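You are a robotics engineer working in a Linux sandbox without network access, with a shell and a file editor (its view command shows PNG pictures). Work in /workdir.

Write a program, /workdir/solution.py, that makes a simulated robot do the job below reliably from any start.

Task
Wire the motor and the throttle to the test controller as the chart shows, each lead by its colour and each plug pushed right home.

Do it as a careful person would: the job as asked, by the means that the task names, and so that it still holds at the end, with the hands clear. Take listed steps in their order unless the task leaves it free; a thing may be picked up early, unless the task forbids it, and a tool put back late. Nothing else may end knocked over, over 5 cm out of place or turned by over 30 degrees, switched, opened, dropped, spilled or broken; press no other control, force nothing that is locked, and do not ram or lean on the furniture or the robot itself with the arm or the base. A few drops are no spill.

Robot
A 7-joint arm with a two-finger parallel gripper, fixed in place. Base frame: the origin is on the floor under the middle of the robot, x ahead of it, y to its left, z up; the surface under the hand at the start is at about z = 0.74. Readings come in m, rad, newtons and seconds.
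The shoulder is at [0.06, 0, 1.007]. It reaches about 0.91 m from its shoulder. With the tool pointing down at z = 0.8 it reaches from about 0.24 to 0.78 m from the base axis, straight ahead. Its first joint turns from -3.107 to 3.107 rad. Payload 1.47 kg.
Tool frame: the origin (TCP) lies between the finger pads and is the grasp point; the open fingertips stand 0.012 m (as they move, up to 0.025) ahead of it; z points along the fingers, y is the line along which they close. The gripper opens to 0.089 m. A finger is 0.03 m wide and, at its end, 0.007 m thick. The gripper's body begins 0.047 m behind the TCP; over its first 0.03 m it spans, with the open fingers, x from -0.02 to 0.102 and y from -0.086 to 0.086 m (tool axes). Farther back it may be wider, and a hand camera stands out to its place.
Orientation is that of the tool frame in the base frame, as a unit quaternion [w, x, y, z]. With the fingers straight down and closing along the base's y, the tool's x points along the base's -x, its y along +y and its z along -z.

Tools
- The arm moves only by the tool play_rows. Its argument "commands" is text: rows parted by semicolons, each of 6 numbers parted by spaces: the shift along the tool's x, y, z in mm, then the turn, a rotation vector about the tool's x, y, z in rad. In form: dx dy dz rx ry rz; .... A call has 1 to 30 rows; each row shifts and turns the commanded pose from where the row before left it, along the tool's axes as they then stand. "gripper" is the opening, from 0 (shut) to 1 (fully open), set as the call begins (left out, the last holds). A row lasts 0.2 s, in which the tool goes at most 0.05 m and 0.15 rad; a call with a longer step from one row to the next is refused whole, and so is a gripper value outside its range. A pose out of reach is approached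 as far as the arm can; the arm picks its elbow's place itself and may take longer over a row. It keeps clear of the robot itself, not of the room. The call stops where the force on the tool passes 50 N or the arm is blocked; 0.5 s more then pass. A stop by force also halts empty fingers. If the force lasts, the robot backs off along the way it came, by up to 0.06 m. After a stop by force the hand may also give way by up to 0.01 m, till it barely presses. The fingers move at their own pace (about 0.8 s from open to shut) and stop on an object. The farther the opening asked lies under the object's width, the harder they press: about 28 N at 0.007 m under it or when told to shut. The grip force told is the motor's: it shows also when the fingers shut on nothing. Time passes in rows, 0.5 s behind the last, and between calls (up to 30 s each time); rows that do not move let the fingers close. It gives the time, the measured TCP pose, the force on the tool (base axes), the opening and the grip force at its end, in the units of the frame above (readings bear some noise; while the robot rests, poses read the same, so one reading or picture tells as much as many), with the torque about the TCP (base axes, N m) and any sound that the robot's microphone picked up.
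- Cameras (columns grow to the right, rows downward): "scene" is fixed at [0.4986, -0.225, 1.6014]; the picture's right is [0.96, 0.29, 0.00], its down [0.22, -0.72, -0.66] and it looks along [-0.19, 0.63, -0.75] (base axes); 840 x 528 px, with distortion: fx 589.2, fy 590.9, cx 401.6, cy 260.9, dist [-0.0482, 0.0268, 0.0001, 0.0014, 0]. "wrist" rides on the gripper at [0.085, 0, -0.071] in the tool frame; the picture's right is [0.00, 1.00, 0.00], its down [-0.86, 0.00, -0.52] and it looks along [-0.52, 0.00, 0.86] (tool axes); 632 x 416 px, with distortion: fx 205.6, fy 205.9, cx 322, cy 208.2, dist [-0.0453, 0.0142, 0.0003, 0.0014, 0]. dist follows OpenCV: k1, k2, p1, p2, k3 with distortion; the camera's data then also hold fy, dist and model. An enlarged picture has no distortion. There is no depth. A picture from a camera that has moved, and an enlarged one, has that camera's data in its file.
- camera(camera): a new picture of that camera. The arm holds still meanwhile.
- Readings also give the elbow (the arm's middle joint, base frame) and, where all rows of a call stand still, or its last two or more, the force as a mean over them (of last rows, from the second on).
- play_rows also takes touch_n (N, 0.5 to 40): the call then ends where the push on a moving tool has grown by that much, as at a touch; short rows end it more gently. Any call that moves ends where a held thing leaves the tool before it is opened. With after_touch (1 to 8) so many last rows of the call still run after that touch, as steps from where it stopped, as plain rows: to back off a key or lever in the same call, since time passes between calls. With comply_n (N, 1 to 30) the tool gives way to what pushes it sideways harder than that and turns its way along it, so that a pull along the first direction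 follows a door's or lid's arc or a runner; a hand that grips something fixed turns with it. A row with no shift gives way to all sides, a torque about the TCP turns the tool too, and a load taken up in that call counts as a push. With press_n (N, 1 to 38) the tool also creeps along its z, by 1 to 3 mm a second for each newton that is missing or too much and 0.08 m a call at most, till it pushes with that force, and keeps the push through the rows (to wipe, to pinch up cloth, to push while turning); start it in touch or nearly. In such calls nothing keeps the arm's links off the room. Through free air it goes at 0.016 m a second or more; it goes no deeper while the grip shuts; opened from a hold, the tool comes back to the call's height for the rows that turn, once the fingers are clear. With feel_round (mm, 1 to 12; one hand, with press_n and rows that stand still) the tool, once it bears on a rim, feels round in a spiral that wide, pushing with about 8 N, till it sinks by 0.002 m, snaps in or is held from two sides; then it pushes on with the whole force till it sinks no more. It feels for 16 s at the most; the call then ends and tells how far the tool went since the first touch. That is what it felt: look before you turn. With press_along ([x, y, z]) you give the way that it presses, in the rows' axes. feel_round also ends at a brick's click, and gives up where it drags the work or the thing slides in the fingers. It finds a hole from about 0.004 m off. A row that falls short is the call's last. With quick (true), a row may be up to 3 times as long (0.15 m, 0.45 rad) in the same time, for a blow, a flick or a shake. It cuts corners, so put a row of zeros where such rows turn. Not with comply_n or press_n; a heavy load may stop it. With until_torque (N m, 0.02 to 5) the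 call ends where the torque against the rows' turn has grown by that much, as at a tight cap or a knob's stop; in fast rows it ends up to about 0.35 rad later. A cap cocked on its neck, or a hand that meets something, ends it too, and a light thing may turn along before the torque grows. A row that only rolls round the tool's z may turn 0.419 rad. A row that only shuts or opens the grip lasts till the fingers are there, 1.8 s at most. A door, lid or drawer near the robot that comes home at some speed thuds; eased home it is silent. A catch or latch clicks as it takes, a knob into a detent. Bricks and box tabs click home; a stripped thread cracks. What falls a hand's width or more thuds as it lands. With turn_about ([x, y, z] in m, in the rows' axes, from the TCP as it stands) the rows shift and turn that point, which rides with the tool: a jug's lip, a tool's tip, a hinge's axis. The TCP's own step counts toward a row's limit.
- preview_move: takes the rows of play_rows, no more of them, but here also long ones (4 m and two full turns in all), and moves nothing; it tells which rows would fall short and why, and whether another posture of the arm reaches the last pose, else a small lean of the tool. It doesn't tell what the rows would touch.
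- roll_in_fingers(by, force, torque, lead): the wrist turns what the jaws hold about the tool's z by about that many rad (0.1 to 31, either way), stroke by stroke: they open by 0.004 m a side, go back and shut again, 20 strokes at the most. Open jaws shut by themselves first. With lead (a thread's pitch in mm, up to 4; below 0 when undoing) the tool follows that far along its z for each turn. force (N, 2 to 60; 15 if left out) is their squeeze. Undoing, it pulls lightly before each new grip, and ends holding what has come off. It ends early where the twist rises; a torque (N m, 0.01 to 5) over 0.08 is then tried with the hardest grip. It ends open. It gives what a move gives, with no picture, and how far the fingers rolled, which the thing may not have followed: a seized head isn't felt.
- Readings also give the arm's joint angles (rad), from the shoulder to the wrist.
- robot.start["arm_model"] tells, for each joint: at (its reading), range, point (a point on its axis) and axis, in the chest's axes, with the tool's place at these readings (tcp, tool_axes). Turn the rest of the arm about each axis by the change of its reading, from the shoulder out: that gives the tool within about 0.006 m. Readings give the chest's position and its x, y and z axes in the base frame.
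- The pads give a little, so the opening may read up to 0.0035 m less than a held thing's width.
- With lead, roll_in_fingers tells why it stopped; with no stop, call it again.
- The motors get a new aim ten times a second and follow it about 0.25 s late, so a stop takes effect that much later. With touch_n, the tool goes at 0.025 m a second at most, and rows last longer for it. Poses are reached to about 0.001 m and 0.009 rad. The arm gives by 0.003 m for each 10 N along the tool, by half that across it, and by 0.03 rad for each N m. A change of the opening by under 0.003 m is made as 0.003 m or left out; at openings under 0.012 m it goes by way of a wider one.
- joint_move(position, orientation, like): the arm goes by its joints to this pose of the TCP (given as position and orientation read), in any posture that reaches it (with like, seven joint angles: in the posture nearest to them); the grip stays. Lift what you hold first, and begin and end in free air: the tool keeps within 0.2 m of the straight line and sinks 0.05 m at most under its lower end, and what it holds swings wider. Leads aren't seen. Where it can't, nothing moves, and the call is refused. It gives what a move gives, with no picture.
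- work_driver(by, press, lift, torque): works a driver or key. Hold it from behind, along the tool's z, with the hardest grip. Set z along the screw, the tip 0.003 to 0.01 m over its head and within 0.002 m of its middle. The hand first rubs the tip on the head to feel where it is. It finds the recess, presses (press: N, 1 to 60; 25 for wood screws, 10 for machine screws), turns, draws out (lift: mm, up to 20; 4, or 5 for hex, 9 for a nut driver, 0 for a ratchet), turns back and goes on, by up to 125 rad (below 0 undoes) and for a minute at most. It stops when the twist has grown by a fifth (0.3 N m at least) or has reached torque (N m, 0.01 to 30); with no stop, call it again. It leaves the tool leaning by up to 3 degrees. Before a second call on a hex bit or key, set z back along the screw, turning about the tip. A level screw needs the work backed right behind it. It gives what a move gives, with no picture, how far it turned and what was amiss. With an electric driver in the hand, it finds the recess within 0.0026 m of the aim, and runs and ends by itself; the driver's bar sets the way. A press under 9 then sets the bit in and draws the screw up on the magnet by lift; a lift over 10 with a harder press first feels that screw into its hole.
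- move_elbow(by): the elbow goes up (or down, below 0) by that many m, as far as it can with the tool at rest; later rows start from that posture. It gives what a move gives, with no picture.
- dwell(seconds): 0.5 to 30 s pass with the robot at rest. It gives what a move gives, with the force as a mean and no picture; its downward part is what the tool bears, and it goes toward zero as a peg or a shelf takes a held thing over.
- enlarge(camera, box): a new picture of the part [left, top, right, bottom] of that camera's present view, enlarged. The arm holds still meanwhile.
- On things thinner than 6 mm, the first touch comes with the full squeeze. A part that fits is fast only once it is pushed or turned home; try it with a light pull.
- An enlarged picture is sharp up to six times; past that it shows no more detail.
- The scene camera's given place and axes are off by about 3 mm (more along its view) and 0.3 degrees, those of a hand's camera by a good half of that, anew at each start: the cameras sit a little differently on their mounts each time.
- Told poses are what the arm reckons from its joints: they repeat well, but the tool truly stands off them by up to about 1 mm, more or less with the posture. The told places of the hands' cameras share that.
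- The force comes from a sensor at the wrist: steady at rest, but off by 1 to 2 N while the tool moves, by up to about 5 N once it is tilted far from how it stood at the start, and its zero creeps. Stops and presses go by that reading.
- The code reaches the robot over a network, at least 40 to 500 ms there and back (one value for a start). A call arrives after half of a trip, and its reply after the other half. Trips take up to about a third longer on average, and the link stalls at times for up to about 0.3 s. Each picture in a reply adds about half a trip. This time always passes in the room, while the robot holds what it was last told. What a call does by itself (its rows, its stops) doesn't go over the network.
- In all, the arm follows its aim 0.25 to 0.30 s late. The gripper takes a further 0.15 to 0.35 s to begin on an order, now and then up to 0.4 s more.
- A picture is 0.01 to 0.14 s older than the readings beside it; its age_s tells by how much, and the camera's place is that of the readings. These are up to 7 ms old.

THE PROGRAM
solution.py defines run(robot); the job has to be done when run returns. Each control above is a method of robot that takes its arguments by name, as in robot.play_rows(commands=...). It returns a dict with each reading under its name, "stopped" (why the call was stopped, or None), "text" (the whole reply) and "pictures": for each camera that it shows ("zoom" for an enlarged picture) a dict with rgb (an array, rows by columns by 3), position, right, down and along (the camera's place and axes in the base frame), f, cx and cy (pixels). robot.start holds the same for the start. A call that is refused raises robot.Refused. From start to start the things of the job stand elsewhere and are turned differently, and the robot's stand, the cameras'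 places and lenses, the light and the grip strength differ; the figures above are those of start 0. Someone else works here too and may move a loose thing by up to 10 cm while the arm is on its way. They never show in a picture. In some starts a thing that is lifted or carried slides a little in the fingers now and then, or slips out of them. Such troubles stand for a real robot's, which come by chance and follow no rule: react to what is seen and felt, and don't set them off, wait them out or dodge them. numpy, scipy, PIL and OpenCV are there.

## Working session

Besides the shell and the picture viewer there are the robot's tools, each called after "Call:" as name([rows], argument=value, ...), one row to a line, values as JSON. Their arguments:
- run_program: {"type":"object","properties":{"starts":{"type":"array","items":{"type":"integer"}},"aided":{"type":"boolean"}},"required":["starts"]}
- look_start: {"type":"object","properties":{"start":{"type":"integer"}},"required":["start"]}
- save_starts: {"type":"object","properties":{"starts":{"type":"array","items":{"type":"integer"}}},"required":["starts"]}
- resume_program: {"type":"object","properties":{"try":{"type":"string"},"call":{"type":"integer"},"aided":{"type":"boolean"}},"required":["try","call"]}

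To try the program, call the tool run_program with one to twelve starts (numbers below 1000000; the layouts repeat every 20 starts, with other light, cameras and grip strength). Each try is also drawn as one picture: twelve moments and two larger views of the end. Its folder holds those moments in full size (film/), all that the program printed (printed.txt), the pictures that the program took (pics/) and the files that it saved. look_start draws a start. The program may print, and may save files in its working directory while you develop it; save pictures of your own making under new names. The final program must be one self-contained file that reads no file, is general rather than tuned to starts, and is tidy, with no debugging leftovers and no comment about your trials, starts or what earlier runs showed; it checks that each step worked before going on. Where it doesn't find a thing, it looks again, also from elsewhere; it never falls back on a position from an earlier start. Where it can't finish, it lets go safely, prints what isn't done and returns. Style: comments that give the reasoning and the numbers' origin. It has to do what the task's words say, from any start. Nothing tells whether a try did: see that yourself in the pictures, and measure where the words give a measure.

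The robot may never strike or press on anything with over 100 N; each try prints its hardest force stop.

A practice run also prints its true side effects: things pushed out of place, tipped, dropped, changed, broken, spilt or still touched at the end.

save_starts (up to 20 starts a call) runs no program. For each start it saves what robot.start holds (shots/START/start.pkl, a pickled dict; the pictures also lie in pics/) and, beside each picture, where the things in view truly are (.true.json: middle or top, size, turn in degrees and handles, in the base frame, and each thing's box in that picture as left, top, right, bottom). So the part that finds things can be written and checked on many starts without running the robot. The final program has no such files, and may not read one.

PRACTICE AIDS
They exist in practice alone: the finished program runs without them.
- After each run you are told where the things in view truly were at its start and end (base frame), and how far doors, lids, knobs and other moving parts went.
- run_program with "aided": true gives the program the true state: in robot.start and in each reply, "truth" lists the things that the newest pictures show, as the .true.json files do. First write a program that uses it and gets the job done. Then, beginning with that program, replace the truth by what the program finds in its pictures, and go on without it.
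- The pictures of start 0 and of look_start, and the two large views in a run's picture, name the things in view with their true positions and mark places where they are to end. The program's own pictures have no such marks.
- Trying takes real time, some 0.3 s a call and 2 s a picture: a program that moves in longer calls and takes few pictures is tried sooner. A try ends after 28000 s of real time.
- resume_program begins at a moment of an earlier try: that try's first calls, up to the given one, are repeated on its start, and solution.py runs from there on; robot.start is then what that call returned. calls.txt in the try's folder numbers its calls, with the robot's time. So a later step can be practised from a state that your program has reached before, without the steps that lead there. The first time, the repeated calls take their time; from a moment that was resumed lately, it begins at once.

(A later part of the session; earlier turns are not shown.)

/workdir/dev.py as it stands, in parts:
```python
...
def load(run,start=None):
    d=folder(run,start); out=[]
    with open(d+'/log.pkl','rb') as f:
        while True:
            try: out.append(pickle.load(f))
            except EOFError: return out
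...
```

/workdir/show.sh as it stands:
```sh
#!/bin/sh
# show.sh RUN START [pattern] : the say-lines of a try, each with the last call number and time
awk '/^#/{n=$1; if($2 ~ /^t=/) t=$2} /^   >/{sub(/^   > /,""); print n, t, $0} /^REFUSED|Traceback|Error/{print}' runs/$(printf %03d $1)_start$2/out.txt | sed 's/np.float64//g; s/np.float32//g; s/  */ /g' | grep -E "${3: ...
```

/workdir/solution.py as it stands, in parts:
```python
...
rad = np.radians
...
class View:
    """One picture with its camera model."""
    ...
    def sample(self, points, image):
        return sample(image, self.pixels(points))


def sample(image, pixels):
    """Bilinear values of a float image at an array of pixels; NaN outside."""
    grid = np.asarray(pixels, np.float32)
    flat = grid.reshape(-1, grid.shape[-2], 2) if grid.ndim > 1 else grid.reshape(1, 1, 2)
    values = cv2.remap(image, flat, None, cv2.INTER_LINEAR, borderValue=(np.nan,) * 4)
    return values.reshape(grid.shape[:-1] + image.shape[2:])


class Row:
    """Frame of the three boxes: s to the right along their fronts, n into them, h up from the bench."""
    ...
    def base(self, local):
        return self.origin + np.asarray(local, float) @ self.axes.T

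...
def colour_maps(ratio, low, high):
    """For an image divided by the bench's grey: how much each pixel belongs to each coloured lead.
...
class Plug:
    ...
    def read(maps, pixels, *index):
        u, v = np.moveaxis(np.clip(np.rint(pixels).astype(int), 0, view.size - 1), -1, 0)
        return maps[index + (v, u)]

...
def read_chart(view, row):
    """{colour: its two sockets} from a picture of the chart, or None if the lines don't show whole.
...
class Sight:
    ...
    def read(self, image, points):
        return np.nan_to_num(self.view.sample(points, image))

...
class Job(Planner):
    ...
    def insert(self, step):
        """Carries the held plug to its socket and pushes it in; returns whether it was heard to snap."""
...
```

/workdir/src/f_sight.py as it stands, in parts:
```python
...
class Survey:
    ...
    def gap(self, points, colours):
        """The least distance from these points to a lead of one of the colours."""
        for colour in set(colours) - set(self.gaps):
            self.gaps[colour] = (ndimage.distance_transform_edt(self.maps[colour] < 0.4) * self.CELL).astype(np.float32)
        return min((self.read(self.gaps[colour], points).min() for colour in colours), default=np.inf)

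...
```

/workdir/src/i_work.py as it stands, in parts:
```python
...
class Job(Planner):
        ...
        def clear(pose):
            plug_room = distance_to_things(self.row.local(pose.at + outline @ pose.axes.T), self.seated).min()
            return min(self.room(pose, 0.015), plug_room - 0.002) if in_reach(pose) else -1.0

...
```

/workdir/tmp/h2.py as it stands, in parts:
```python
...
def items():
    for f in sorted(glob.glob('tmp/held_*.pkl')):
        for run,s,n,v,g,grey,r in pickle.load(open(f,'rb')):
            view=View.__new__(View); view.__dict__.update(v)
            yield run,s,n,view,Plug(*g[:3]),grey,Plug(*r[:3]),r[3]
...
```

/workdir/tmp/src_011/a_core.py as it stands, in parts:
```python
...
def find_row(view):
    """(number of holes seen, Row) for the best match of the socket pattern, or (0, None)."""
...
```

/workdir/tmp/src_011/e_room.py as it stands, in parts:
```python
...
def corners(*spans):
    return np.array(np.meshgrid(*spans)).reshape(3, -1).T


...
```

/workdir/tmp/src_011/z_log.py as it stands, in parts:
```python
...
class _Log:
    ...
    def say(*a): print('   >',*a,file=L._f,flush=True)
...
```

Call:
run_program(starts=[31,37,23,21,26,27,28,29,35,38,42,36])

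```text
start 31: the program ran to its end; ended at 1852 s after 1089 calls; force stops 0; side effects: none; picture: runs/014_start31/film.png
truly, at the start (base frame, m): yellow lead middle [0.215, 0.433, 0.743]; yellow plug middle [0.229, 0.546, 0.747], turned -15.0 degrees; yellow plug middle [0.306, 0.525, 0.747], turned -15.0 degrees; green lead middle [0.103, 0.631, 0.743]; green plug middle [0.124, 0.753, 0.747], turned -29.0 degrees; green plug middle [0.194, 0.714, 0.747], turned -29.0 degrees; blue lead middle [0.249, 0.34, 0.743]; blue plug middle [0.299, 0.453, 0.747], turned -43.0 degrees; blue plug middle [0.358, 0.399, 0.747], turned -43.0 degrees; white lead middle [0.335, 0.221, 0.743]; white plug middle [0.374, 0.341, 0.747], turned -36.0 degrees; white plug middle [0.438, 0.293, 0.747], turned -36.0 degrees; red lead middle [0.559, 0.175, 0.743]; red plug middle [0.656, 0.255, 0.747], turned -69.0 degrees; red plug middle [0.685, 0.181, 0.747], turned -69.0 degrees
truly, at the end (base frame, m): yellow lead middle [0.205, 0.491, 0.758]; yellow plug middle [0.208, 0.633, 0.779], turned -43.0 degrees; yellow plug middle [0.351, 0.491, 0.78], turned -47.0 degrees; green lead middle [0.273, 0.474, 0.774]; green plug middle [0.239, 0.603, 0.78], turned -44.0 degrees; green plug middle [0.414, 0.428, 0.78], turned -45.0 degrees; blue lead middle [0.248, 0.437, 0.758]; blue plug middle [0.27, 0.572, 0.78], turned -45.0 degrees; blue plug middle [0.383, 0.46, 0.78], turned -45.0 degrees; white lead middle [0.298, 0.393, 0.761]; white plug middle [0.303, 0.542, 0.78], turned -45.0 degrees; white plug middle [0.446, 0.399, 0.78], turned -46.0 degrees; red lead middle [0.424, 0.256, 0.76]; red plug middle [0.478, 0.368, 0.78], turned -45.0 degrees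; red plug middle [0.539, 0.306, 0.78], turned -45.0 degrees
Trying again: a cord lies over the yellow plug.
Trying again: the fingers didn't close on the green cord alone.
Trying again: the fingers didn't close on the green cord alone.
Trying again: the fingers didn't close on the green cord alone.
Trying again: the fingers didn't close on the green cord alone.
Trying again: the fingers didn't close on the green cord alone.
Trying again: the fingers didn't close on the green cord alone.
Trying again: neither the green plug nor its cord can be taken.
Trying again: the fingers didn't close on the green cord alone.
Trying again: the fingers didn't close on the green cord alone.
All ten plugs are home.

start 37: the program ran to its end; ended at 1059 s after 571 calls; force stops 0; side effects: none; picture: runs/014_start37/film.png
truly, at the start (base frame, m): yellow lead middle [0.153, 0.412, 0.743]; yellow plug middle [0.183, 0.531, 0.747], turned -32.0 degrees; yellow plug middle [0.251, 0.488, 0.747], turned -33.0 degrees; green lead middle [0.014, 0.706, 0.743]; green plug middle [0.116, 0.775, 0.747], turned -74.0 degrees; green plug middle [0.138, 0.698, 0.747], turned -74.0 degrees; blue lead middle [0.187, 0.406, 0.744]; blue plug middle [0.298, 0.467, 0.747], turned -77.0 degrees; blue plug middle [0.307, 0.385, 0.747], turned -81.0 degrees; white lead middle [0.412, 0.208, 0.743]; white plug middle [0.395, 0.332, 0.747], turned -11.0 degrees; white plug middle [0.473, 0.317, 0.747], turned -11.0 degrees; red lead middle [0.476, 0.044, 0.743]; red plug middle [0.471, 0.169, 0.747], turned -16.0 degrees; red plug middle [0.548, 0.147, 0.747], turned -16.0 degrees
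truly, at the end (base frame, m): yellow lead middle [0.212, 0.483, 0.761]; yellow plug middle [0.208, 0.634, 0.78], turned -45.0 degrees; yellow plug middle [0.352, 0.491, 0.78], turned -45.0 degrees; green lead middle [0.254, 0.448, 0.764]; green plug middle [0.239, 0.603, 0.78], turned -45.0 degrees; green plug middle [0.414, 0.429, 0.78], turned -45.0 degrees; blue lead middle [0.246, 0.44, 0.758]; blue plug middle [0.27, 0.572, 0.78], turned -45.0 degrees; blue plug middle [0.383, 0.46, 0.78], turned -45.0 degrees; white lead middle [0.298, 0.394, 0.761]; white plug middle [0.303, 0.542, 0.78], turned -45.0 degrees; white plug middle [0.446, 0.399, 0.78], turned -45.0 degrees; red lead middle [0.424, 0.256, 0.76]; red plug middle [0.478, 0.368, 0.78], turned -45.0 degrees; red plug middle [0.539, 0.306, 0.78], turned -45.0 degrees; wiring chart middle [0.698, 0.595, 0.928], turned -51.0 degrees
All ten plugs are home.

start 23: the program ran to its end; ended at 927 s after 566 calls; force stops 0; side effects: none; picture: runs/014_start23/film.png
truly, at the start (base frame, m): yellow lead middle [0.197, 0.496, 0.743]; yellow plug middle [0.298, 0.568, 0.747], turned -73.0 degrees; yellow plug middle [0.321, 0.491, 0.747], turned -73.0 degrees; green lead middle [0.158, 0.727, 0.743]; green plug middle [0.257, 0.802, 0.747], turned -72.0 degrees; green plug middle [0.282, 0.726, 0.747], turned -72.0 degrees; blue lead middle [0.363, 0.406, 0.743]; blue plug middle [0.416, 0.518, 0.747], turned -44.0 degrees; blue plug middle [0.473, 0.462, 0.747], turned -44.0 degrees; white lead middle [0.437, 0.253, 0.743]; white plug middle [0.525, 0.342, 0.747], turned -63.0 degrees; white plug middle [0.561, 0.271, 0.747], turned -63.0 degrees; red lead middle [0.636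, 0.115, 0.743]; red plug middle [0.631, 0.24, 0.747], turned -16.0 degrees; red plug middle [0.707, 0.218, 0.747], turned -16.0 degrees
truly, at the end (base frame, m): yellow lead middle [0.325, 0.517, 0.764]; yellow plug middle [0.314, 0.669, 0.779], turned -44.0 degrees; yellow plug middle [0.458, 0.526, 0.78], turned -45.0 degrees; green lead middle [0.359, 0.485, 0.764]; green plug middle [0.345, 0.638, 0.78], turned -45.0 degrees; green plug middle [0.52, 0.464, 0.78], turned -45.0 degrees; blue lead middle [0.355, 0.472, 0.758]; blue plug middle [0.377, 0.607, 0.78], turned -45.0 degrees; blue plug middle [0.489, 0.495, 0.78], turned -45.0 degrees; white lead middle [0.403, 0.429, 0.761]; white plug middle [0.409, 0.577, 0.78], turned -45.0 degrees; white plug middle [0.552, 0.434, 0.78], turned -45.0 degrees; red lead middle [0.53, 0.291, 0.76]; red plug middle [0.584, 0.403, 0.78], turned -45.0 degrees; red plug middle [0.646, 0.341, 0.78], turned -45.0 degrees
All ten plugs are home.

start 21: the program ran to its end; ended at 975 s after 541 calls; force stops 0; side effects: none; picture: runs/014_start21/film.png
truly, at the start (base frame, m): yellow lead middle [0.242, 0.323, 0.743]; yellow plug middle [0.234, 0.447, 0.747], turned -15.0 degrees; yellow plug middle [0.311, 0.426, 0.747], turned -15.0 degrees; green lead middle [0.113, 0.599, 0.743]; green plug middle [0.206, 0.681, 0.747], turned -67.0 degrees; green plug middle [0.237, 0.607, 0.747], turned -67.0 degrees; blue lead middle [0.343, 0.231, 0.743]; blue plug middle [0.401, 0.341, 0.747], turned -46.0 degrees; blue plug middle [0.456, 0.283, 0.747], turned -46.0 degrees; white lead middle [0.45, 0.169, 0.743]; white plug middle [0.539, 0.257, 0.747], turned -64.0 degrees; white plug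 middle [0.574, 0.186, 0.747], turned -64.0 degrees; red lead middle [0.662, 0.063, 0.743]; red plug middle [0.691, 0.185, 0.747], turned -32.0 degrees; red plug middle [0.759, 0.143, 0.747], turned -32.0 degrees
truly, at the end (base frame, m): yellow lead middle [0.277, 0.415, 0.759]; yellow plug middle [0.279, 0.563, 0.78], turned -45.0 degrees; yellow plug middle [0.422, 0.42, 0.78], turned -45.0 degrees; green lead middle [0.325, 0.378, 0.763]; green plug middle [0.31, 0.532, 0.78], turned -45.0 degrees; green plug middle [0.485, 0.358, 0.78], turned -45.0 degrees; blue lead middle [0.316, 0.369, 0.758]; blue plug middle [0.341, 0.501, 0.78], turned -45.0 degrees; blue plug middle [0.453, 0.389, 0.78], turned -45.0 degrees; white lead middle [0.369, 0.323, 0.76]; white plug middle [0.373, 0.471, 0.78], turned -45.0 degrees; white plug middle [0.517, 0.328, 0.78], turned -45.0 degrees; red lead middle [0.495, 0.185, 0.76]; red plug middle [0.549, 0.297, 0.78], turned -45.0 degrees; red plug middle [0.61, 0.236, 0.78], turned -45.0 degrees; wiring chart middle [0.757, 0.514, 0.928], turned -48.0 degrees
All ten plugs are home.

start 26: the program ran to its end; ended at 1150 s after 590 calls; force stops 0; side effects: none; picture: runs/014_start26/film.png
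truly, at the start (base frame, m): yellow lead middle [0.215, 0.488, 0.743]; yellow plug middle [0.245, 0.608, 0.747], turned -33.0 degrees; yellow plug middle [0.312, 0.565, 0.747], turned -33.0 degrees; green lead middle [0.058, 0.683, 0.743]; green plug middle [0.084, 0.804, 0.747], turned -31.0 degrees; green plug middle [0.153, 0.763, 0.747], turned -31.0 degrees; blue lead middle [0.343, 0.364, 0.743]; blue plug middle [0.348, 0.486, 0.747], turned -20.0 degrees; blue plug middle [0.423, 0.461, 0.747], turned -19.0 degrees; white lead middle [0.388, 0.262, 0.744]; white plug middle [0.383, 0.391, 0.747], turned -13.0 degrees; white plug middle [0.462, 0.361, 0.747], turned -19.0 degrees; red lead middle [0.459, 0.217, 0.744]; red plug middle [0.533, 0.316, 0.747], turned -56.0 degrees; red plug middle [0.58, 0.256, 0.747], turned -59.0 degrees
truly, at the end (base frame, m): yellow lead middle [0.205, 0.557, 0.759]; yellow plug middle [0.208, 0.705, 0.78], turned -45.0 degrees; yellow plug middle [0.352, 0.561, 0.78], turned -45.0 degrees; green lead middle [0.255, 0.518, 0.764]; green plug middle [0.239, 0.674, 0.78], turned -45.0 degrees; green plug middle [0.414, 0.499, 0.78], turned -45.0 degrees; blue lead middle [0.249, 0.507, 0.758]; blue plug middle [0.27, 0.643, 0.78], turned -45.0 degrees; blue plug middle [0.383, 0.53, 0.78], turned -45.0 degrees; white lead middle [0.297, 0.464, 0.761]; white plug middle [0.303, 0.613, 0.78], turned -44.0 degrees; white plug middle [0.446, 0.47, 0.78], turned -46.0 degrees; red lead middle [0.424, 0.327, 0.76]; red plug middle [0.478, 0.439, 0.78], turned -45.0 degrees; red plug middle [0.539, 0.377, 0.78], turned -45.0 degrees
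Trying again: a cord lies over the yellow plug.
All ten plugs are home.

start 27: the program ran to its end; ended at 1089 s after 542 calls; force stops 0; side effects: none; picture: runs/014_start27/film.png
truly, at the start (base frame, m): yellow lead middle [0.141, 0.421, 0.75]; yellow plug middle [0.197, 0.509, 0.747], turned -46.0 degrees; yellow plug middle [0.253, 0.452, 0.747], turned -46.0 degrees; green lead middle [0.031, 0.408, 0.741]; green plug middle [0.084, 0.521, 0.747], turned -44.0 degrees; green plug middle [0.141, 0.464, 0.747], turned -44.0 degrees; blue lead middle [0.264, 0.279, 0.743]; blue plug middle [0.323, 0.388, 0.747], turned -47.0 degrees; blue plug middle [0.377, 0.33, 0.747], turned -47.0 degrees; white lead middle [0.377, 0.209, 0.743]; white plug middle [0.449, 0.311, 0.747], turned -54.0 degrees; white plug middle [0.496, 0.246, 0.747], turned -54.0 degrees; red lead middle [0.569, 0.094, 0.743]; red plug middle [0.584, 0.219, 0.747], turned -26.0 degrees; red plug middle [0.656, 0.185, 0.747], turned -26.0 degrees
truly, at the end (base frame, m): yellow lead middle [0.202, 0.506, 0.763]; yellow plug middle [0.208, 0.634, 0.78], turned -45.0 degrees; yellow plug middle [0.352, 0.491, 0.78], turned -45.0 degrees; green lead middle [0.256, 0.445, 0.761]; green plug middle [0.239, 0.603, 0.78], turned -45.0 degrees; green plug middle [0.414, 0.429, 0.78], turned -46.0 degrees; blue lead middle [0.248, 0.437, 0.758]; blue plug middle [0.27, 0.572, 0.78], turned -45.0 degrees; blue plug middle [0.383, 0.46, 0.78], turned -45.0 degrees; white lead middle [0.298, 0.393, 0.761]; white plug middle [0.303, 0.542, 0.78], turned -45.0 degrees; white plug middle [0.446, 0.399, 0.78], turned -45.0 degrees; red lead middle [0.424, 0.256,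 0.76]; red plug middle [0.478, 0.368, 0.78], turned -45.0 degrees; red plug middle [0.539, 0.306, 0.78], turned -45.0 degrees
All ten plugs are home.

start 28: the program ran to its end; ended at 907 s after 566 calls; force stops 0; side effects: none; picture: runs/014_start28/film.png
truly, at the start (base frame, m): yellow lead middle [0.351, 0.291, 0.743]; yellow plug middle [0.425, 0.384, 0.747], turned -54.0 degrees; yellow plug middle [0.475, 0.324, 0.747], turned -63.0 degrees; green lead middle [0.309, 0.398, 0.743]; green plug middle [0.343, 0.522, 0.747], turned -26.0 degrees; green plug middle [0.404, 0.468, 0.747], turned -28.0 degrees; blue lead middle [0.478, 0.291, 0.743]; blue plug middle [0.541, 0.397, 0.747], turned -52.0 degrees; blue plug middle [0.594, 0.336, 0.747], turned -49.0 degrees; white lead middle [0.485, 0.17, 0.743]; white plug middle [0.55, 0.277, 0.747], turned -50.0 degrees; white plug middle [0.602, 0.216, 0.747], turned -50.0 degrees; red lead middle [0.705, 0.013, 0.743]; red plug middle [0.722, 0.138, 0.747], turned -26.0 degrees; red plug middle [0.794, 0.102, 0.747], turned -26.0 degrees
truly, at the end (base frame, m): yellow lead middle [0.381, 0.452, 0.759]; yellow plug middle [0.385, 0.599, 0.78], turned -45.0 degrees; yellow plug middle [0.528, 0.455, 0.78], turned -45.0 degrees; green lead middle [0.432, 0.411, 0.762]; green plug middle [0.416, 0.567, 0.78], turned -44.0 degrees; green plug middle [0.591, 0.393, 0.78], turned -45.0 degrees; blue lead middle [0.423, 0.404, 0.759]; blue plug middle [0.447, 0.537, 0.78], turned -45.0 degrees; blue plug middle [0.56, 0.424, 0.78], turned -45.0 degrees; white lead middle [0.474, 0.359, 0.761]; white plug middle [0.479, 0.507, 0.78], turned -45.0 degrees; white plug middle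 [0.623, 0.363, 0.78], turned -45.0 degrees; red lead middle [0.601, 0.221, 0.76]; red plug middle [0.655, 0.333, 0.78], turned -45.0 degrees; red plug middle [0.716, 0.271, 0.78], turned -45.0 degrees; wiring chart middle [0.867, 0.589, 0.928], turned -35.0 degrees
All ten plugs are home.

start 29: the program ran to its end; ended at 920 s after 566 calls; force stops 0; side effects: none; picture: runs/014_start29/film.png
truly, at the start (base frame, m): yellow lead middle [0.225, 0.452, 0.743]; yellow plug middle [0.32, 0.532, 0.747], turned -69.0 degrees; yellow plug middle [0.349, 0.457, 0.747], turned -69.0 degrees; green lead middle [0.21, 0.627, 0.743]; green plug middle [0.247, 0.745, 0.747], turned -36.0 degrees; green plug middle [0.312, 0.698, 0.747], turned -36.0 degrees; blue lead middle [0.364, 0.396, 0.743]; blue plug middle [0.449, 0.485, 0.747], turned -62.0 degrees; blue plug middle [0.486, 0.415, 0.747], turned -62.0 degrees; white lead middle [0.466, 0.202, 0.743]; white plug middle [0.513, 0.318, 0.747], turned -40.0 degrees; white plug middle [0.574, 0.266, 0.747], turned -40.0 degrees; red lead middle [0.676, 0.099, 0.743]; red plug middle [0.659, 0.223, 0.747], turned -11.0 degrees; red plug middle [0.737, 0.208, 0.747], turned -11.0 degrees
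truly, at the end (base frame, m): yellow lead middle [0.358, 0.468, 0.759]; yellow plug middle [0.381, 0.603, 0.78], turned -45.0 degrees; yellow plug middle [0.493, 0.491, 0.78], turned -45.0 degrees; green lead middle [0.401, 0.436, 0.759]; green plug middle [0.412, 0.572, 0.78], turned -45.0 degrees; green plug middle [0.555, 0.429, 0.78], turned -45.0 degrees; blue lead middle [0.369, 0.474, 0.762]; blue plug middle [0.35, 0.634, 0.78], turned -45.0 degrees; blue plug middle [0.524, 0.46, 0.78], turned -45.0 degrees; white lead middle [0.439, 0.394, 0.762]; white plug middle [0.444, 0.542, 0.78], turned -45.0 degrees; white plug middle [0.588, 0.398, 0.78], turned -45.0 degrees; red lead middle [0.565, 0.256, 0.76]; red plug middle [0.619, 0.368, 0.78], turned -45.0 degrees; red plug middle [0.681, 0.306, 0.78], turned -45.0 degrees; wiring chart middle [0.88, 0.552, 0.928], turned -56.0 degrees
All ten plugs are home.

start 35: the program ran to its end; ended at 949 s after 570 calls; force stops 0; side effects: none; picture: runs/014_start35/film.png
truly, at the start (base frame, m): yellow lead middle [0.178, 0.466, 0.743]; yellow plug middle [0.265, 0.553, 0.747], turned -64.0 degrees; yellow plug middle [0.301, 0.482, 0.747], turned -64.0 degrees; green lead middle [0.129, 0.574, 0.743]; green plug middle [0.131, 0.697, 0.747], turned -20.0 degrees; green plug middle [0.206, 0.67, 0.747], turned -20.0 degrees; blue lead middle [0.268, 0.267, 0.743]; blue plug middle [0.328, 0.375, 0.747], turned -48.0 degrees; blue plug middle [0.382, 0.316, 0.747], turned -48.0 degrees; white lead middle [0.346, 0.209, 0.743]; white plug middle [0.428, 0.304, 0.747], turned -59.0 degrees; white plug middle [0.469, 0.235, 0.747], turned -59.0 degrees; red lead middle [0.513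, 0.118, 0.743]; red plug middle [0.58, 0.224, 0.747], turned -50.0 degrees; red plug middle [0.63, 0.163, 0.747], turned -50.0 degrees
truly, at the end (base frame, m): yellow lead middle [0.241, 0.453, 0.755]; yellow plug middle [0.244, 0.599, 0.78], turned -45.0 degrees; yellow plug middle [0.387, 0.455, 0.78], turned -45.0 degrees; green lead middle [0.321, 0.428, 0.774]; green plug middle [0.275, 0.567, 0.78], turned -44.0 degrees; green plug middle [0.449, 0.393, 0.78], turned -45.0 degrees; blue lead middle [0.285, 0.4, 0.759]; blue plug middle [0.306, 0.536, 0.78], turned -45.0 degrees; blue plug middle [0.418, 0.424, 0.78], turned -45.0 degrees; white lead middle [0.333, 0.358, 0.761]; white plug middle [0.338, 0.507, 0.78], turned -45.0 degrees; white plug middle [0.482, 0.363, 0.78], turned -45.0 degrees; red lead middle [0.459, 0.221, 0.76]; red plug middle [0.513, 0.332, 0.78], turned -45.0 degrees; red plug middle [0.575, 0.271, 0.78], turned -45.0 degrees
All ten plugs are home.

start 38: the program ran to its end; ended at 1367 s after 796 calls; force stops 0; side effects: none; picture: runs/014_start38/film.png
truly, at the start (base frame, m): yellow lead middle [0.394, 0.142, 0.743]; yellow plug middle [0.522, 0.174, 0.747], turned -120.0 degrees; yellow plug middle [0.482, 0.104, 0.747], turned -120.0 degrees; green lead middle [0.3, 0.229, 0.743]; green plug middle [0.423, 0.246, 0.747], turned -101.0 degrees; green plug middle [0.408, 0.168, 0.747], turned -101.0 degrees; blue lead middle [0.382, -0.042, 0.743]; blue plug middle [0.479, 0.033, 0.747], turned -68.0 degrees; blue plug middle [0.507, -0.042, 0.747], turned -74.0 degrees; white lead middle [0.341, -0.139, 0.743]; white plug middle [0.461, -0.123, 0.747], turned -103.0 degrees;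 white plug middle [0.454, -0.199, 0.747], turned -106.0 degrees; red lead middle [0.365, -0.303, 0.743]; red plug middle [0.491, -0.315, 0.747], turned -114.0 degrees; red plug middle [0.458, -0.388, 0.747], turned -114.0 degrees
truly, at the end (base frame, m): yellow lead middle [0.449, 0.078, 0.76]; yellow plug middle [0.546, 0.201, 0.78], turned -90.0 degrees; yellow plug middle [0.546, -0.002, 0.78], turned -91.0 degrees; green lead middle [0.446, 0.033, 0.762]; green plug middle [0.546, 0.157, 0.78], turned -90.0 degrees; green plug middle [0.546, -0.09, 0.78], turned -90.0 degrees; blue lead middle [0.435, 0.035, 0.757]; blue plug middle [0.546, 0.113, 0.78], turned -90.0 degrees; blue plug middle [0.546, -0.046, 0.78], turned -90.0 degrees; white lead middle [0.439, -0.031, 0.761]; white plug middle [0.547, 0.069, 0.78], turned -90.0 degrees; white plug middle [0.547, -0.134, 0.78], turned -90.0 degrees; red lead middle [0.431, -0.219, 0.76]; red plug middle [0.548, -0.178, 0.78], turned -90.0 degrees; red plug middle [0.548, -0.265, 0.78], turned -90.0 degrees; wiring chart middle [0.868, -0.221, 0.928], turned -84.0 degrees
Trying again: a cord lies over the white plug.
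Trying again: a cord lies over the white plug.
Trying again: a cord lies over the white plug.
Trying again: a cord lies over the white plug.
Trying again: a cord lies over the white plug.
All ten plugs are home.

start 42: the program ran to its end; ended at 896 s after 569 calls; force stops 0; side effects: none; picture: runs/014_start42/film.png
truly, at the start (base frame, m): yellow lead middle [0.342, 0.313, 0.744]; yellow plug middle [0.462, 0.285, 0.747], turned -122.0 degrees; yellow plug middle [0.42, 0.217, 0.747], turned -122.0 degrees; green lead middle [0.436, 0.42, 0.743]; green plug middle [0.551, 0.466, 0.747], turned -87.0 degrees; green plug middle [0.555, 0.387, 0.747], turned -86.0 degrees; blue lead middle [0.386, 0.237, 0.743]; blue plug middle [0.509, 0.226, 0.747], turned -114.0 degrees; blue plug middle [0.477, 0.153, 0.747], turned -114.0 degrees; white lead middle [0.307, 0.021, 0.743]; white plug middle [0.416, 0.082, 0.747], turned -79.0 degrees; white plug middle [0.431, 0.004, 0.747], turned -79.0 degrees; red lead middle [0.381, -0.208, 0.743]; red plug middle [0.485, -0.138, 0.747], turned -74.0 degrees; red plug middle [0.507, -0.215, 0.747], turned -74.0 degrees
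truly, at the end (base frame, m): yellow lead middle [0.441, 0.251, 0.756]; yellow plug middle [0.546, 0.351, 0.779], turned -90.0 degrees; yellow plug middle [0.546, 0.148, 0.78], turned -91.0 degrees; green lead middle [0.481, 0.175, 0.773]; green plug middle [0.546, 0.307, 0.78], turned -89.0 degrees; green plug middle [0.546, 0.06, 0.78], turned -90.0 degrees; blue lead middle [0.435, 0.181, 0.758]; blue plug middle [0.546, 0.263, 0.78], turned -90.0 degrees; blue plug middle [0.546, 0.104, 0.78], turned -90.0 degrees; white lead middle [0.439, 0.116, 0.761]; white plug middle [0.547, 0.219, 0.78], turned -90.0 degrees; white plug middle [0.547, 0.016, 0.78], turned -90.0 degrees; red lead middle [0.431, -0.07, 0.76]; red plug middle [0.548, -0.028, 0.78], turned -90.0 degrees; red plug middle [0.548, -0.115, 0.78], turned -89.0 degrees; wiring chart middle [0.858, 0.006, 0.928], turned -95.0 degrees
All ten plugs are home.

start 36: the program ran to its end; ended at 1144 s after 626 calls; force stops 0; side effects: none; picture: runs/014_start36/film.png
truly, at the start (base frame, m): yellow lead middle [0.162, 0.395, 0.743]; yellow plug middle [0.205, 0.511, 0.747], turned -40.0 degrees; yellow plug middle [0.267, 0.46, 0.747], turned -40.0 degrees; green lead middle [0.074, 0.623, 0.743]; green plug middle [0.143, 0.726, 0.747], turned -52.0 degrees; green plug middle [0.191, 0.662, 0.747], turned -52.0 degrees; blue lead middle [0.316, 0.309, 0.743]; blue plug middle [0.4, 0.4, 0.747], turned -62.0 degrees; blue plug middle [0.438, 0.33, 0.747], turned -62.0 degrees; white lead middle [0.465, 0.147, 0.744]; white plug middle [0.493, 0.274, 0.747], turned -24.0 degrees; white plug middle [0.561, 0.223, 0.747], turned -32.0 degrees; red lead middle [0.546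, 0.094, 0.743]; red plug middle [0.62, 0.195, 0.747], turned -52.0 degrees; red plug middle [0.667, 0.132, 0.747], turned -56.0 degrees
truly, at the end (base frame, m): yellow lead middle [0.24, 0.452, 0.759]; yellow plug middle [0.244, 0.599, 0.78], turned -45.0 degrees; yellow plug middle [0.387, 0.455, 0.78], turned -45.0 degrees; green lead middle [0.322, 0.429, 0.777]; green plug middle [0.275, 0.568, 0.78], turned -44.0 degrees; green plug middle [0.449, 0.393, 0.78], turned 135.0 degrees; blue lead middle [0.282, 0.402, 0.759]; blue plug middle [0.306, 0.537, 0.78], turned -45.0 degrees; blue plug middle [0.418, 0.424, 0.78], turned -45.0 degrees; white lead middle [0.335, 0.357, 0.76]; white plug middle [0.338, 0.507, 0.78], turned -45.0 degrees; white plug middle [0.481, 0.363, 0.78], turned -45.0 degrees; red lead middle [0.459, 0.221, 0.76]; red plug middle [0.513, 0.332, 0.78], turned -45.0 degrees; red plug middle [0.575, 0.271, 0.78], turned -45.0 degrees; wiring chart middle [0.706, 0.6, 0.928], turned -41.0 degrees
Trying again: the green plug has slid in the fingers.
All ten plugs are home.
```

```bash
cd /workdir; python3 - <<'EOF'
import cv2,numpy as np
a=cv2.imread('runs/014_start29/pics/000_scene.png'); cv2.imwrite('tmp/m.png',cv2.resize(a,None,fx=1.3,fy=1.3,interpolation=cv2.INTER_CUBIC))
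EOF
./show.sh 14 29 'rough|row|camera' 120; ls runs/014_start29/pics | grep scene
```

```text
 rough row 7.800836252835271
#5 t=7.0 camera [ 1.9 -0.33 -1.9 ] [5.09248124e-05 9.22033158e-05]
#25 t=27.3 row 5.867424913723197 [0.52619687 0.48007785 0.73968901] 44.971027156259105 16 7.889816405780491e-05
#45 t=53.3 width 0.0149 crowded False height -0.0008
#93 t=127.4 width 0.0149 crowded True height 0.004
#139 t=204.9 width 0.0151 crowded False height -0.0001
#214 t=327.8 width 0.0149 crowded False height -0.0006
#264 t=432.3 width 0.0149 crowded False height 0.0006
#311 t=509.0 width 0.0151 crowded False height 0.0003
#359 t=590.2 width 0.0149 crowded False height -0.0002
#408 t=672.2 width 0.0151 crowded False height 0.0002
#455 t=748.0 width 0.0149 crowded False height -0.0001
#505 t=829.5 width 0.0151 crowded False height -0.0004
000_scene.json
000_scene.png
```

View /workdir/tmp/m.png

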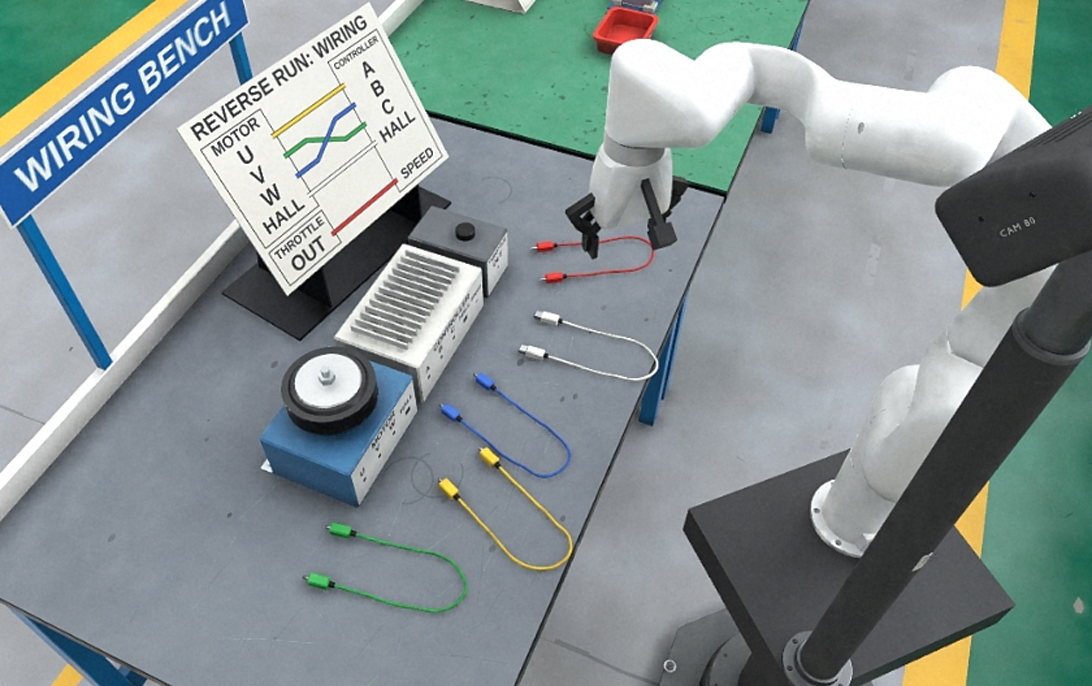

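```bash
cd /workdir && cat dev.py && cat > tmp/c1.py <<'EOF'
import sys; sys.path.insert(0,'.')
from dev import *
ns={}; exec(open('solution.py').read().split('# ---- development logger')[0],ns); globals().update(ns)
L=load(14,29); view=View(L[0][2]['pictures']['scene']); row=Row([0.52619687,0.48007785,0.73968901],rad(44.971))
print(read_chart(view,row))
right, up = np.meshgrid(np.arange(-0.45, 0.55, 0.002), np.arange(-0.15, 0.50, 0.002))
points = row.base(np.stack([right, 0.26 + up * np.sin(rad(32)), 0.085 + up * np.cos(rad(32))], -1))
sheet = np.nan_to_num(view.sample(points, view.rgb.astype(np.float32)))
light = sheet.min(2); paper = np.median(sheet[light >= np.percentile(light, 92)], 0) + 1e-3
maps = {name: share > 0.5 for name, share in colour_maps(sheet / paper * 2, 0.3, 0.6).items()}
m=np.zeros(sheet.shape,np.uint8)
for k,c in dict(yellow=(255,255,0),green=(0,255,0),blue=(0,80,255),red=(255,0,0)).items(): m[maps[k]]=c
cv2.imwrite('tmp/m.png',np.hstack([sheet.astype(np.uint8),m])[::-1,:,::-1])
EOF
python3 tmp/c1.py
```

```text
import pickle, sys, numpy as np, cv2, glob
sys.path.insert(0,'/workdir')
def folder(run,start=None):
    return sorted(glob.glob('/workdir/runs/%03d_start%s'%(run,'*' if start is None else start)))[0]
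def starts(run):
    return sorted(int(d.split('start')[1]) for d in glob.glob('/workdir/runs/%03d_start*'%run))
def load(run,start=None):
    d=folder(run,start); out=[]
    with open(d+'/log.pkl','rb') as f:
        while True:
            try: out.append(pickle.load(f))
            except EOFError: return out
def parts(*names):
    ns={'say':print}
    if not names: names=[n.split('/')[-1][:-3] for n in sorted(glob.glob('/workdir/src/[a-y]_*.py'))]
    for n in names: exec(compile(open('/workdir/src/'+n+'.py').read(),n+'.py','exec'),ns)
    return ns
{'yellow': ('V', 'A'), 'green': ('W', 'C'), 'blue': ('U', 'B'), 'white': ('motor HALL', 'HALL'), 'red': ('SPEED', 'OUT')}
```

View /workdir/tmp/m.png

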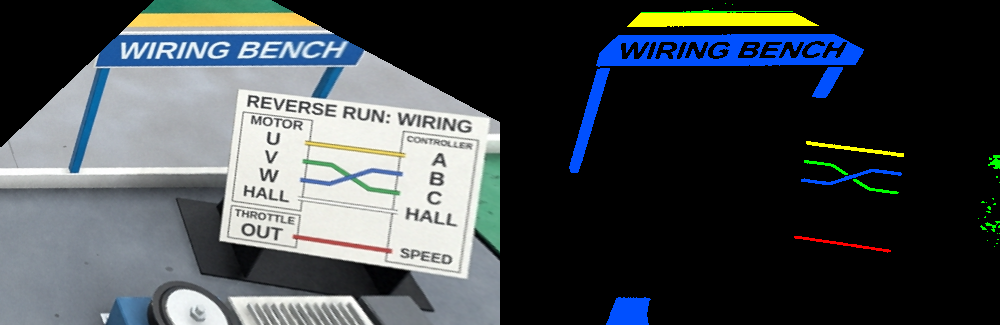

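Call:
save_starts(starts=[100,101,102,103,104,105,106,107,108,109,110,111,112,113,114,115,116,117,118,119])

```text
shots/100: start.pkl, pics/000_scene.true.json, pics/000_wrist.true.json
shots/101: start.pkl, pics/000_scene.true.json, pics/000_wrist.true.json
shots/102: start.pkl, pics/000_scene.true.json, pics/000_wrist.true.json
shots/103: start.pkl, pics/000_scene.true.json, pics/000_wrist.true.json
shots/104: start.pkl, pics/000_scene.true.json, pics/000_wrist.true.json
shots/105: start.pkl, pics/000_scene.true.json, pics/000_wrist.true.json
shots/106: start.pkl, pics/000_scene.true.json, pics/000_wrist.true.json
shots/107: start.pkl, pics/000_scene.true.json, pics/000_wrist.true.json
shots/108: start.pkl, pics/000_scene.true.json, pics/000_wrist.true.json
shots/109: start.pkl, pics/000_scene.true.json, pics/000_wrist.true.json
shots/110: start.pkl, pics/000_scene.true.json, pics/000_wrist.true.json
shots/111: start.pkl, pics/000_scene.true.json, pics/000_wrist.true.json
shots/112: start.pkl, pics/000_scene.true.json, pics/000_wrist.true.json
shots/113: start.pkl, pics/000_scene.true.json, pics/000_wrist.true.json
shots/114: start.pkl, pics/000_scene.true.json, pics/000_wrist.true.json
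shots/115: start.pkl, pics/000_scene.true.json, pics/000_wrist.true.json
shots/116: start.pkl, pics/000_scene.true.json, pics/000_wrist.true.json
shots/117: start.pkl, pics/000_scene.true.json, pics/000_wrist.true.json
shots/118: start.pkl, pics/000_scene.true.json, pics/000_wrist.true.json
shots/119: start.pkl, pics/000_scene.true.json, pics/000_wrist.true.json
```

Call:
save_starts(starts=[120,121,122,123,124,125,126,127,128,129,130,131,132,133,134,135,136,137,138,139])

```text
shots/120: start.pkl, pics/000_scene.true.json, pics/000_wrist.true.json
shots/121: start.pkl, pics/000_scene.true.json, pics/000_wrist.true.json
shots/122: start.pkl, pics/000_scene.true.json, pics/000_wrist.true.json
shots/123: start.pkl, pics/000_scene.true.json, pics/000_wrist.true.json
shots/124: start.pkl, pics/000_scene.true.json, pics/000_wrist.true.json
shots/125: start.pkl, pics/000_scene.true.json, pics/000_wrist.true.json
shots/126: start.pkl, pics/000_scene.true.json, pics/000_wrist.true.json
shots/127: start.pkl, pics/000_scene.true.json, pics/000_wrist.true.json
shots/128: start.pkl, pics/000_scene.true.json, pics/000_wrist.true.json
shots/129: start.pkl, pics/000_scene.true.json, pics/000_wrist.true.json
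shots/130: start.pkl, pics/000_scene.true.json, pics/000_wrist.true.json
shots/131: start.pkl, pics/000_scene.true.json, pics/000_wrist.true.json
shots/132: start.pkl, pics/000_scene.true.json, pics/000_wrist.true.json
shots/133: start.pkl, pics/000_scene.true.json, pics/000_wrist.true.json
shots/134: start.pkl, pics/000_scene.true.json, pics/000_wrist.true.json
shots/135: start.pkl, pics/000_scene.true.json, pics/000_wrist.true.json
shots/136: start.pkl, pics/000_scene.true.json, pics/000_wrist.true.json
shots/137: start.pkl, pics/000_scene.true.json, pics/000_wrist.true.json
shots/138: start.pkl, pics/000_scene.true.json, pics/000_wrist.true.json
shots/139: start.pkl, pics/000_scene.true.json, pics/000_wrist.true.json
```

Call:
save_starts(starts=[140,141,142,143,144,145,146,147,148,149,150,151,152,153,154,155,156,157,158,159])

```text
shots/140: start.pkl, pics/000_scene.true.json, pics/000_wrist.true.json
shots/141: start.pkl, pics/000_scene.true.json, pics/000_wrist.true.json
shots/142: start.pkl, pics/000_scene.true.json, pics/000_wrist.true.json
shots/143: start.pkl, pics/000_scene.true.json, pics/000_wrist.true.json
shots/144: start.pkl, pics/000_scene.true.json, pics/000_wrist.true.json
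shots/145: start.pkl, pics/000_scene.true.json, pics/000_wrist.true.json
shots/146: start.pkl, pics/000_scene.true.json, pics/000_wrist.true.json
shots/147: start.pkl, pics/000_scene.true.json, pics/000_wrist.true.json
shots/148: start.pkl, pics/000_scene.true.json, pics/000_wrist.true.json
shots/149: start.pkl, pics/000_scene.true.json, pics/000_wrist.true.json
shots/150: start.pkl, pics/000_scene.true.json, pics/000_wrist.true.json
shots/151: start.pkl, pics/000_scene.true.json, pics/000_wrist.true.json
shots/152: start.pkl, pics/000_scene.true.json, pics/000_wrist.true.json
shots/153: start.pkl, pics/000_scene.true.json, pics/000_wrist.true.json
shots/154: start.pkl, pics/000_scene.true.json, pics/000_wrist.true.json
shots/155: start.pkl, pics/000_scene.true.json, pics/000_wrist.true.json
shots/156: start.pkl, pics/000_scene.true.json, pics/000_wrist.true.json
shots/157: start.pkl, pics/000_scene.true.json, pics/000_wrist.true.json
shots/158: start.pkl, pics/000_scene.true.json, pics/000_wrist.true.json
shots/159: start.pkl, pics/000_scene.true.json, pics/000_wrist.true.json
```

Call:
save_starts(starts=[160,161,162,163,164,165,166,167,168,169,170,171,172,173,174,175,176,177,178,179])

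```text
shots/160: start.pkl, pics/000_scene.true.json, pics/000_wrist.true.json
shots/161: start.pkl, pics/000_scene.true.json, pics/000_wrist.true.json
shots/162: start.pkl, pics/000_scene.true.json, pics/000_wrist.true.json
shots/163: start.pkl, pics/000_scene.true.json, pics/000_wrist.true.json
shots/164: start.pkl, pics/000_scene.true.json, pics/000_wrist.true.json
shots/165: start.pkl, pics/000_scene.true.json, pics/000_wrist.true.json
shots/166: start.pkl, pics/000_scene.true.json, pics/000_wrist.true.json
shots/167: start.pkl, pics/000_scene.true.json, pics/000_wrist.true.json
shots/168: start.pkl, pics/000_scene.true.json, pics/000_wrist.true.json
shots/169: start.pkl, pics/000_scene.true.json, pics/000_wrist.true.json
shots/170: start.pkl, pics/000_scene.true.json, pics/000_wrist.true.json
shots/171: start.pkl, pics/000_scene.true.json, pics/000_wrist.true.json
shots/172: start.pkl, pics/000_scene.true.json, pics/000_wrist.true.json
shots/173: start.pkl, pics/000_scene.true.json, pics/000_wrist.true.json
shots/174: start.pkl, pics/000_scene.true.json, pics/000_wrist.true.json
shots/175: start.pkl, pics/000_scene.true.json, pics/000_wrist.true.json
shots/176: start.pkl, pics/000_scene.true.json, pics/000_wrist.true.json
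shots/177: start.pkl, pics/000_scene.true.json, pics/000_wrist.true.json
shots/178: start.pkl, pics/000_scene.true.json, pics/000_wrist.true.json
shots/179: start.pkl, pics/000_scene.true.json, pics/000_wrist.true.json
```

```bash
cd /workdir && cat > src/d_chart.py <<'EOF'


def line_ends(mask, middle, frame, least):
    """Heights of the left and right end of one colour's line, or None; `frame` turns pixels into the chart's units.

    In lengths of the red line, the other three lie 0.6 to 1.2 above it and span the same gap. A patch that
    reaches beyond that is something behind the chart.
    """
    labels, _ = ndimage.label(mask, np.ones((3, 3)))
    parts = [(np.argwhere(labels == k)[:, ::-1] - middle) @ frame
             for k in np.nonzero(np.bincount(labels.ravel()) > least)[0] if k]
    parts = [part for part in parts if (abs(part - [0, 0.9]) < [0.85, 0.5]).all()]
    if not parts:
        return None
    x, y = np.vstack(parts).T
    ends = y[x < x.min() + 0.08], y[x > x.max() - 0.08]
    if not 0.85 < np.ptp(x) < 1.2 or max(np.ptp(end) for end in ends) > 0.09:
        return None
    return [end.mean() for end in ends]


def read_chart(view, row):
    """{colour: its two sockets} from a picture of the chart, or None if the lines don't show whole.

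    The chart lists U, V, W downward on the left and A, B, C on the right, joined by lines in the leads' colours,
    with the throttle's red line below them. Only the HALL sockets take the white blades.
    """
    # The board leans back by about 32 degrees behind the boxes; unroll that plane at 2 mm a pixel.
    right, up = np.meshgrid(np.arange(-0.55, 0.65, 0.002), np.arange(-0.15, 0.50, 0.002))
    points = row.base(np.stack([right, 0.26 + up * np.sin(rad(32)), 0.085 + up * np.cos(rad(32))], -1))
    sheet = np.nan_to_num(view.sample(points, view.rgb.astype(np.float32)))
    light = sheet.min(2)
    paper = np.median(sheet[light >= np.percentile(light, 94)], 0) + 1e-3
    maps = {name: share > 0.5 for name, share in colour_maps(sheet / paper * 2, 0.3, 0.6).items()}
    blank = ((sheet / paper).min(2) > 0.7).astype(np.float32)
    labels, count = ndimage.label(maps["red"])
    for bar in np.argsort(-np.bincount(labels.ravel())[1:])[:min(count, 12)] + 1:
        dots = np.argwhere(labels == bar)[:, ::-1].astype(float)
        middle = dots.mean(0)
        along = np.linalg.eigh((dots - middle).T @ (dots - middle))[1][:, 1]
        frame = np.sign(along[0]) * np.column_stack([along, [-along[1], along[0]]])
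        length, thickness = np.ptp((dots - middle) @ frame, axis=0)
        if length < 30 or length < 5 * thickness or abs(along[0]) < 0.8:
            continue
        beside = corners(np.linspace(-0.35, 0.35, 8), (-0.12, 0.12), (0,))[:, :2] * length @ frame.T + middle
        ends = {colour: line_ends(maps[colour], middle, frame / length, 0.05 * len(dots))
                for colour in ("yellow", "green", "blue")}
        if np.nan_to_num(sample(blank, beside)).mean() < 0.8 or None in ends.values():
            continue
        # The ends have to form three evenly spaced rows that are level from side to side.
        rows = np.sort(list(ends.values()), axis=0)
        gaps = np.diff(rows, axis=0)
        say("chart", np.round(rows.T, 2).tolist())
        if gaps.min() > 0.12 and gaps.max() < 1.3 * gaps.min() and np.ptp(rows, axis=1).max() < 0.4 * gaps.min():
            left, right = (sorted(ends, key=lambda colour: -ends[colour][side]) for side in (0, 1))
            wiring = {colour: ("UVW"[left.index(colour)], "ABC"[right.index(colour)]) for colour in ends}
            return {**wiring, "white": ("motor HALL", "HALL"), "red": ("SPEED", "OUT")}
    return None
EOF
cat > tmp/c2.py <<'EOF'
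import sys,os; sys.path.insert(0,'.')
from dev import *
ns=parts(); rec=[]; ns['say']=lambda *a:rec.append(a); globals().update({k:v for k,v in ns.items() if k!='say'})
S={}
for d in glob.glob('shots/*'):
    if os.path.exists(d+'/start.pkl'): S[int(d.split('/')[1])]=pickle.load(open(d+'/start.pkl','rb'))
for d in glob.glob('runs/01[14]_start*')+glob.glob('runs/01[5-9]_start*')+glob.glob('runs/02*_start*'):
    S[int(d.split('start')[1])]=pickle.load(open(d+'/log.pkl','rb'))[2]
cache='tmp/rough.pkl'; R=pickle.load(open(cache,'rb')) if os.path.exists(cache) else {}
for k,s in sorted(S.items()):
    if k not in R:
        R[k]=[(sc,None if r is None else (r.origin,r.yaw)) for sc,r in (find_row(View(p)) for p in s['pictures'].values())]
pickle.dump(R,open(cache,'wb'))
rows={}
for lay in range(20):
    c=[r for k in R if k%20==lay for sc,r in R[k] if sc>5.5]
    rows[lay]=Row(np.median([r[0] for r in c],0),np.median([r[1] for r in c]))
bad=[];none=[];wrong=[];unread=[];H=[]
for k,s in sorted(S.items()):
    sc,r=max(R[k],key=lambda x:x[0])
    if sc<=4.5: none.append(k)
    elif np.linalg.norm(r[0]-rows[k%20].origin)>0.025 or abs(r[1]-rows[k%20].yaw)>0.06: bad.append((k,round(sc,1),round(np.linalg.norm(r[0]-rows[k%20].origin),3)))
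    rec.clear(); w=read_chart(View(s['pictures']['scene']),rows[k%20])
    if w is None: unread.append((k,list(rec)))
    elif (w['yellow'],w['green'],w['blue'])!=(('U','A'),('V','C'),('W','B')): wrong.append(k)
    else: H.append(rec[-1][1])
print(len(S),'row none',none,'row bad',bad); print('chart wrong',wrong,'unread',unread); H=np.array(H); print(H.min(0),H.max(0),abs(H[:,0]-H[:,1]).max())
EOF
timeout 570 python3 tmp/c2.py
```

```text
117 row none [31, 115, 116, 120, 168] row bad [(148, np.float64(5.9), np.float64(0.044))]
chart wrong [] unread [(28, []), (150, [])]
[[0.58 0.77 0.95]
 [0.59 0.79 0.98]] [[0.77 1.02 1.27]
 [0.78 1.04 1.3 ]] 0.030000000000000027
```

```bash
cd /workdir && cat > tmp/c3.py <<'EOF'
exec(open('tmp/c2.py').read().split('bad=[]')[0])
out=[]
for k in map(int,sys.argv[1:]):
    view=View(S[k]['pictures']['scene']); row=rows[k%20]
    right, up = np.meshgrid(np.arange(-0.55, 0.65, 0.002), np.arange(-0.15, 0.50, 0.002))
    points = row.base(np.stack([right, 0.26 + up * np.sin(rad(32)), 0.085 + up * np.cos(rad(32))], -1))
    sheet = np.nan_to_num(view.sample(points, view.rgb.astype(np.float32)))
    light = sheet.min(2); paper = np.median(sheet[light >= np.percentile(light, 94)], 0) + 1e-3
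    maps = {name: share > 0.5 for name, share in colour_maps(sheet / paper * 2, 0.3, 0.6).items()}
    m=np.zeros(sheet.shape,np.uint8)
    for n,c in dict(yellow=(255,255,0),green=(0,255,0),blue=(0,80,255),red=(255,0,0)).items(): m[maps[n]]=c
    out.append(np.hstack([sheet.astype(np.uint8),m])[::-1,:,::-1])
cv2.imwrite('tmp/m.png',np.vstack(out))
print([(round(sc,1),np.round(r[0]-rows[8].origin,3),round(r[1]-rows[8].yaw,3)) for sc,r in R[148] if r])
EOF
python3 tmp/c3.py 28 150
```

```text
[(np.float64(5.9), array([ 0.027, -0.034,  0.   ]), np.float64(0.007)), (np.float64(3.0), array([-0.002, -0.001,  0.   ]), np.float64(0.003))]
```

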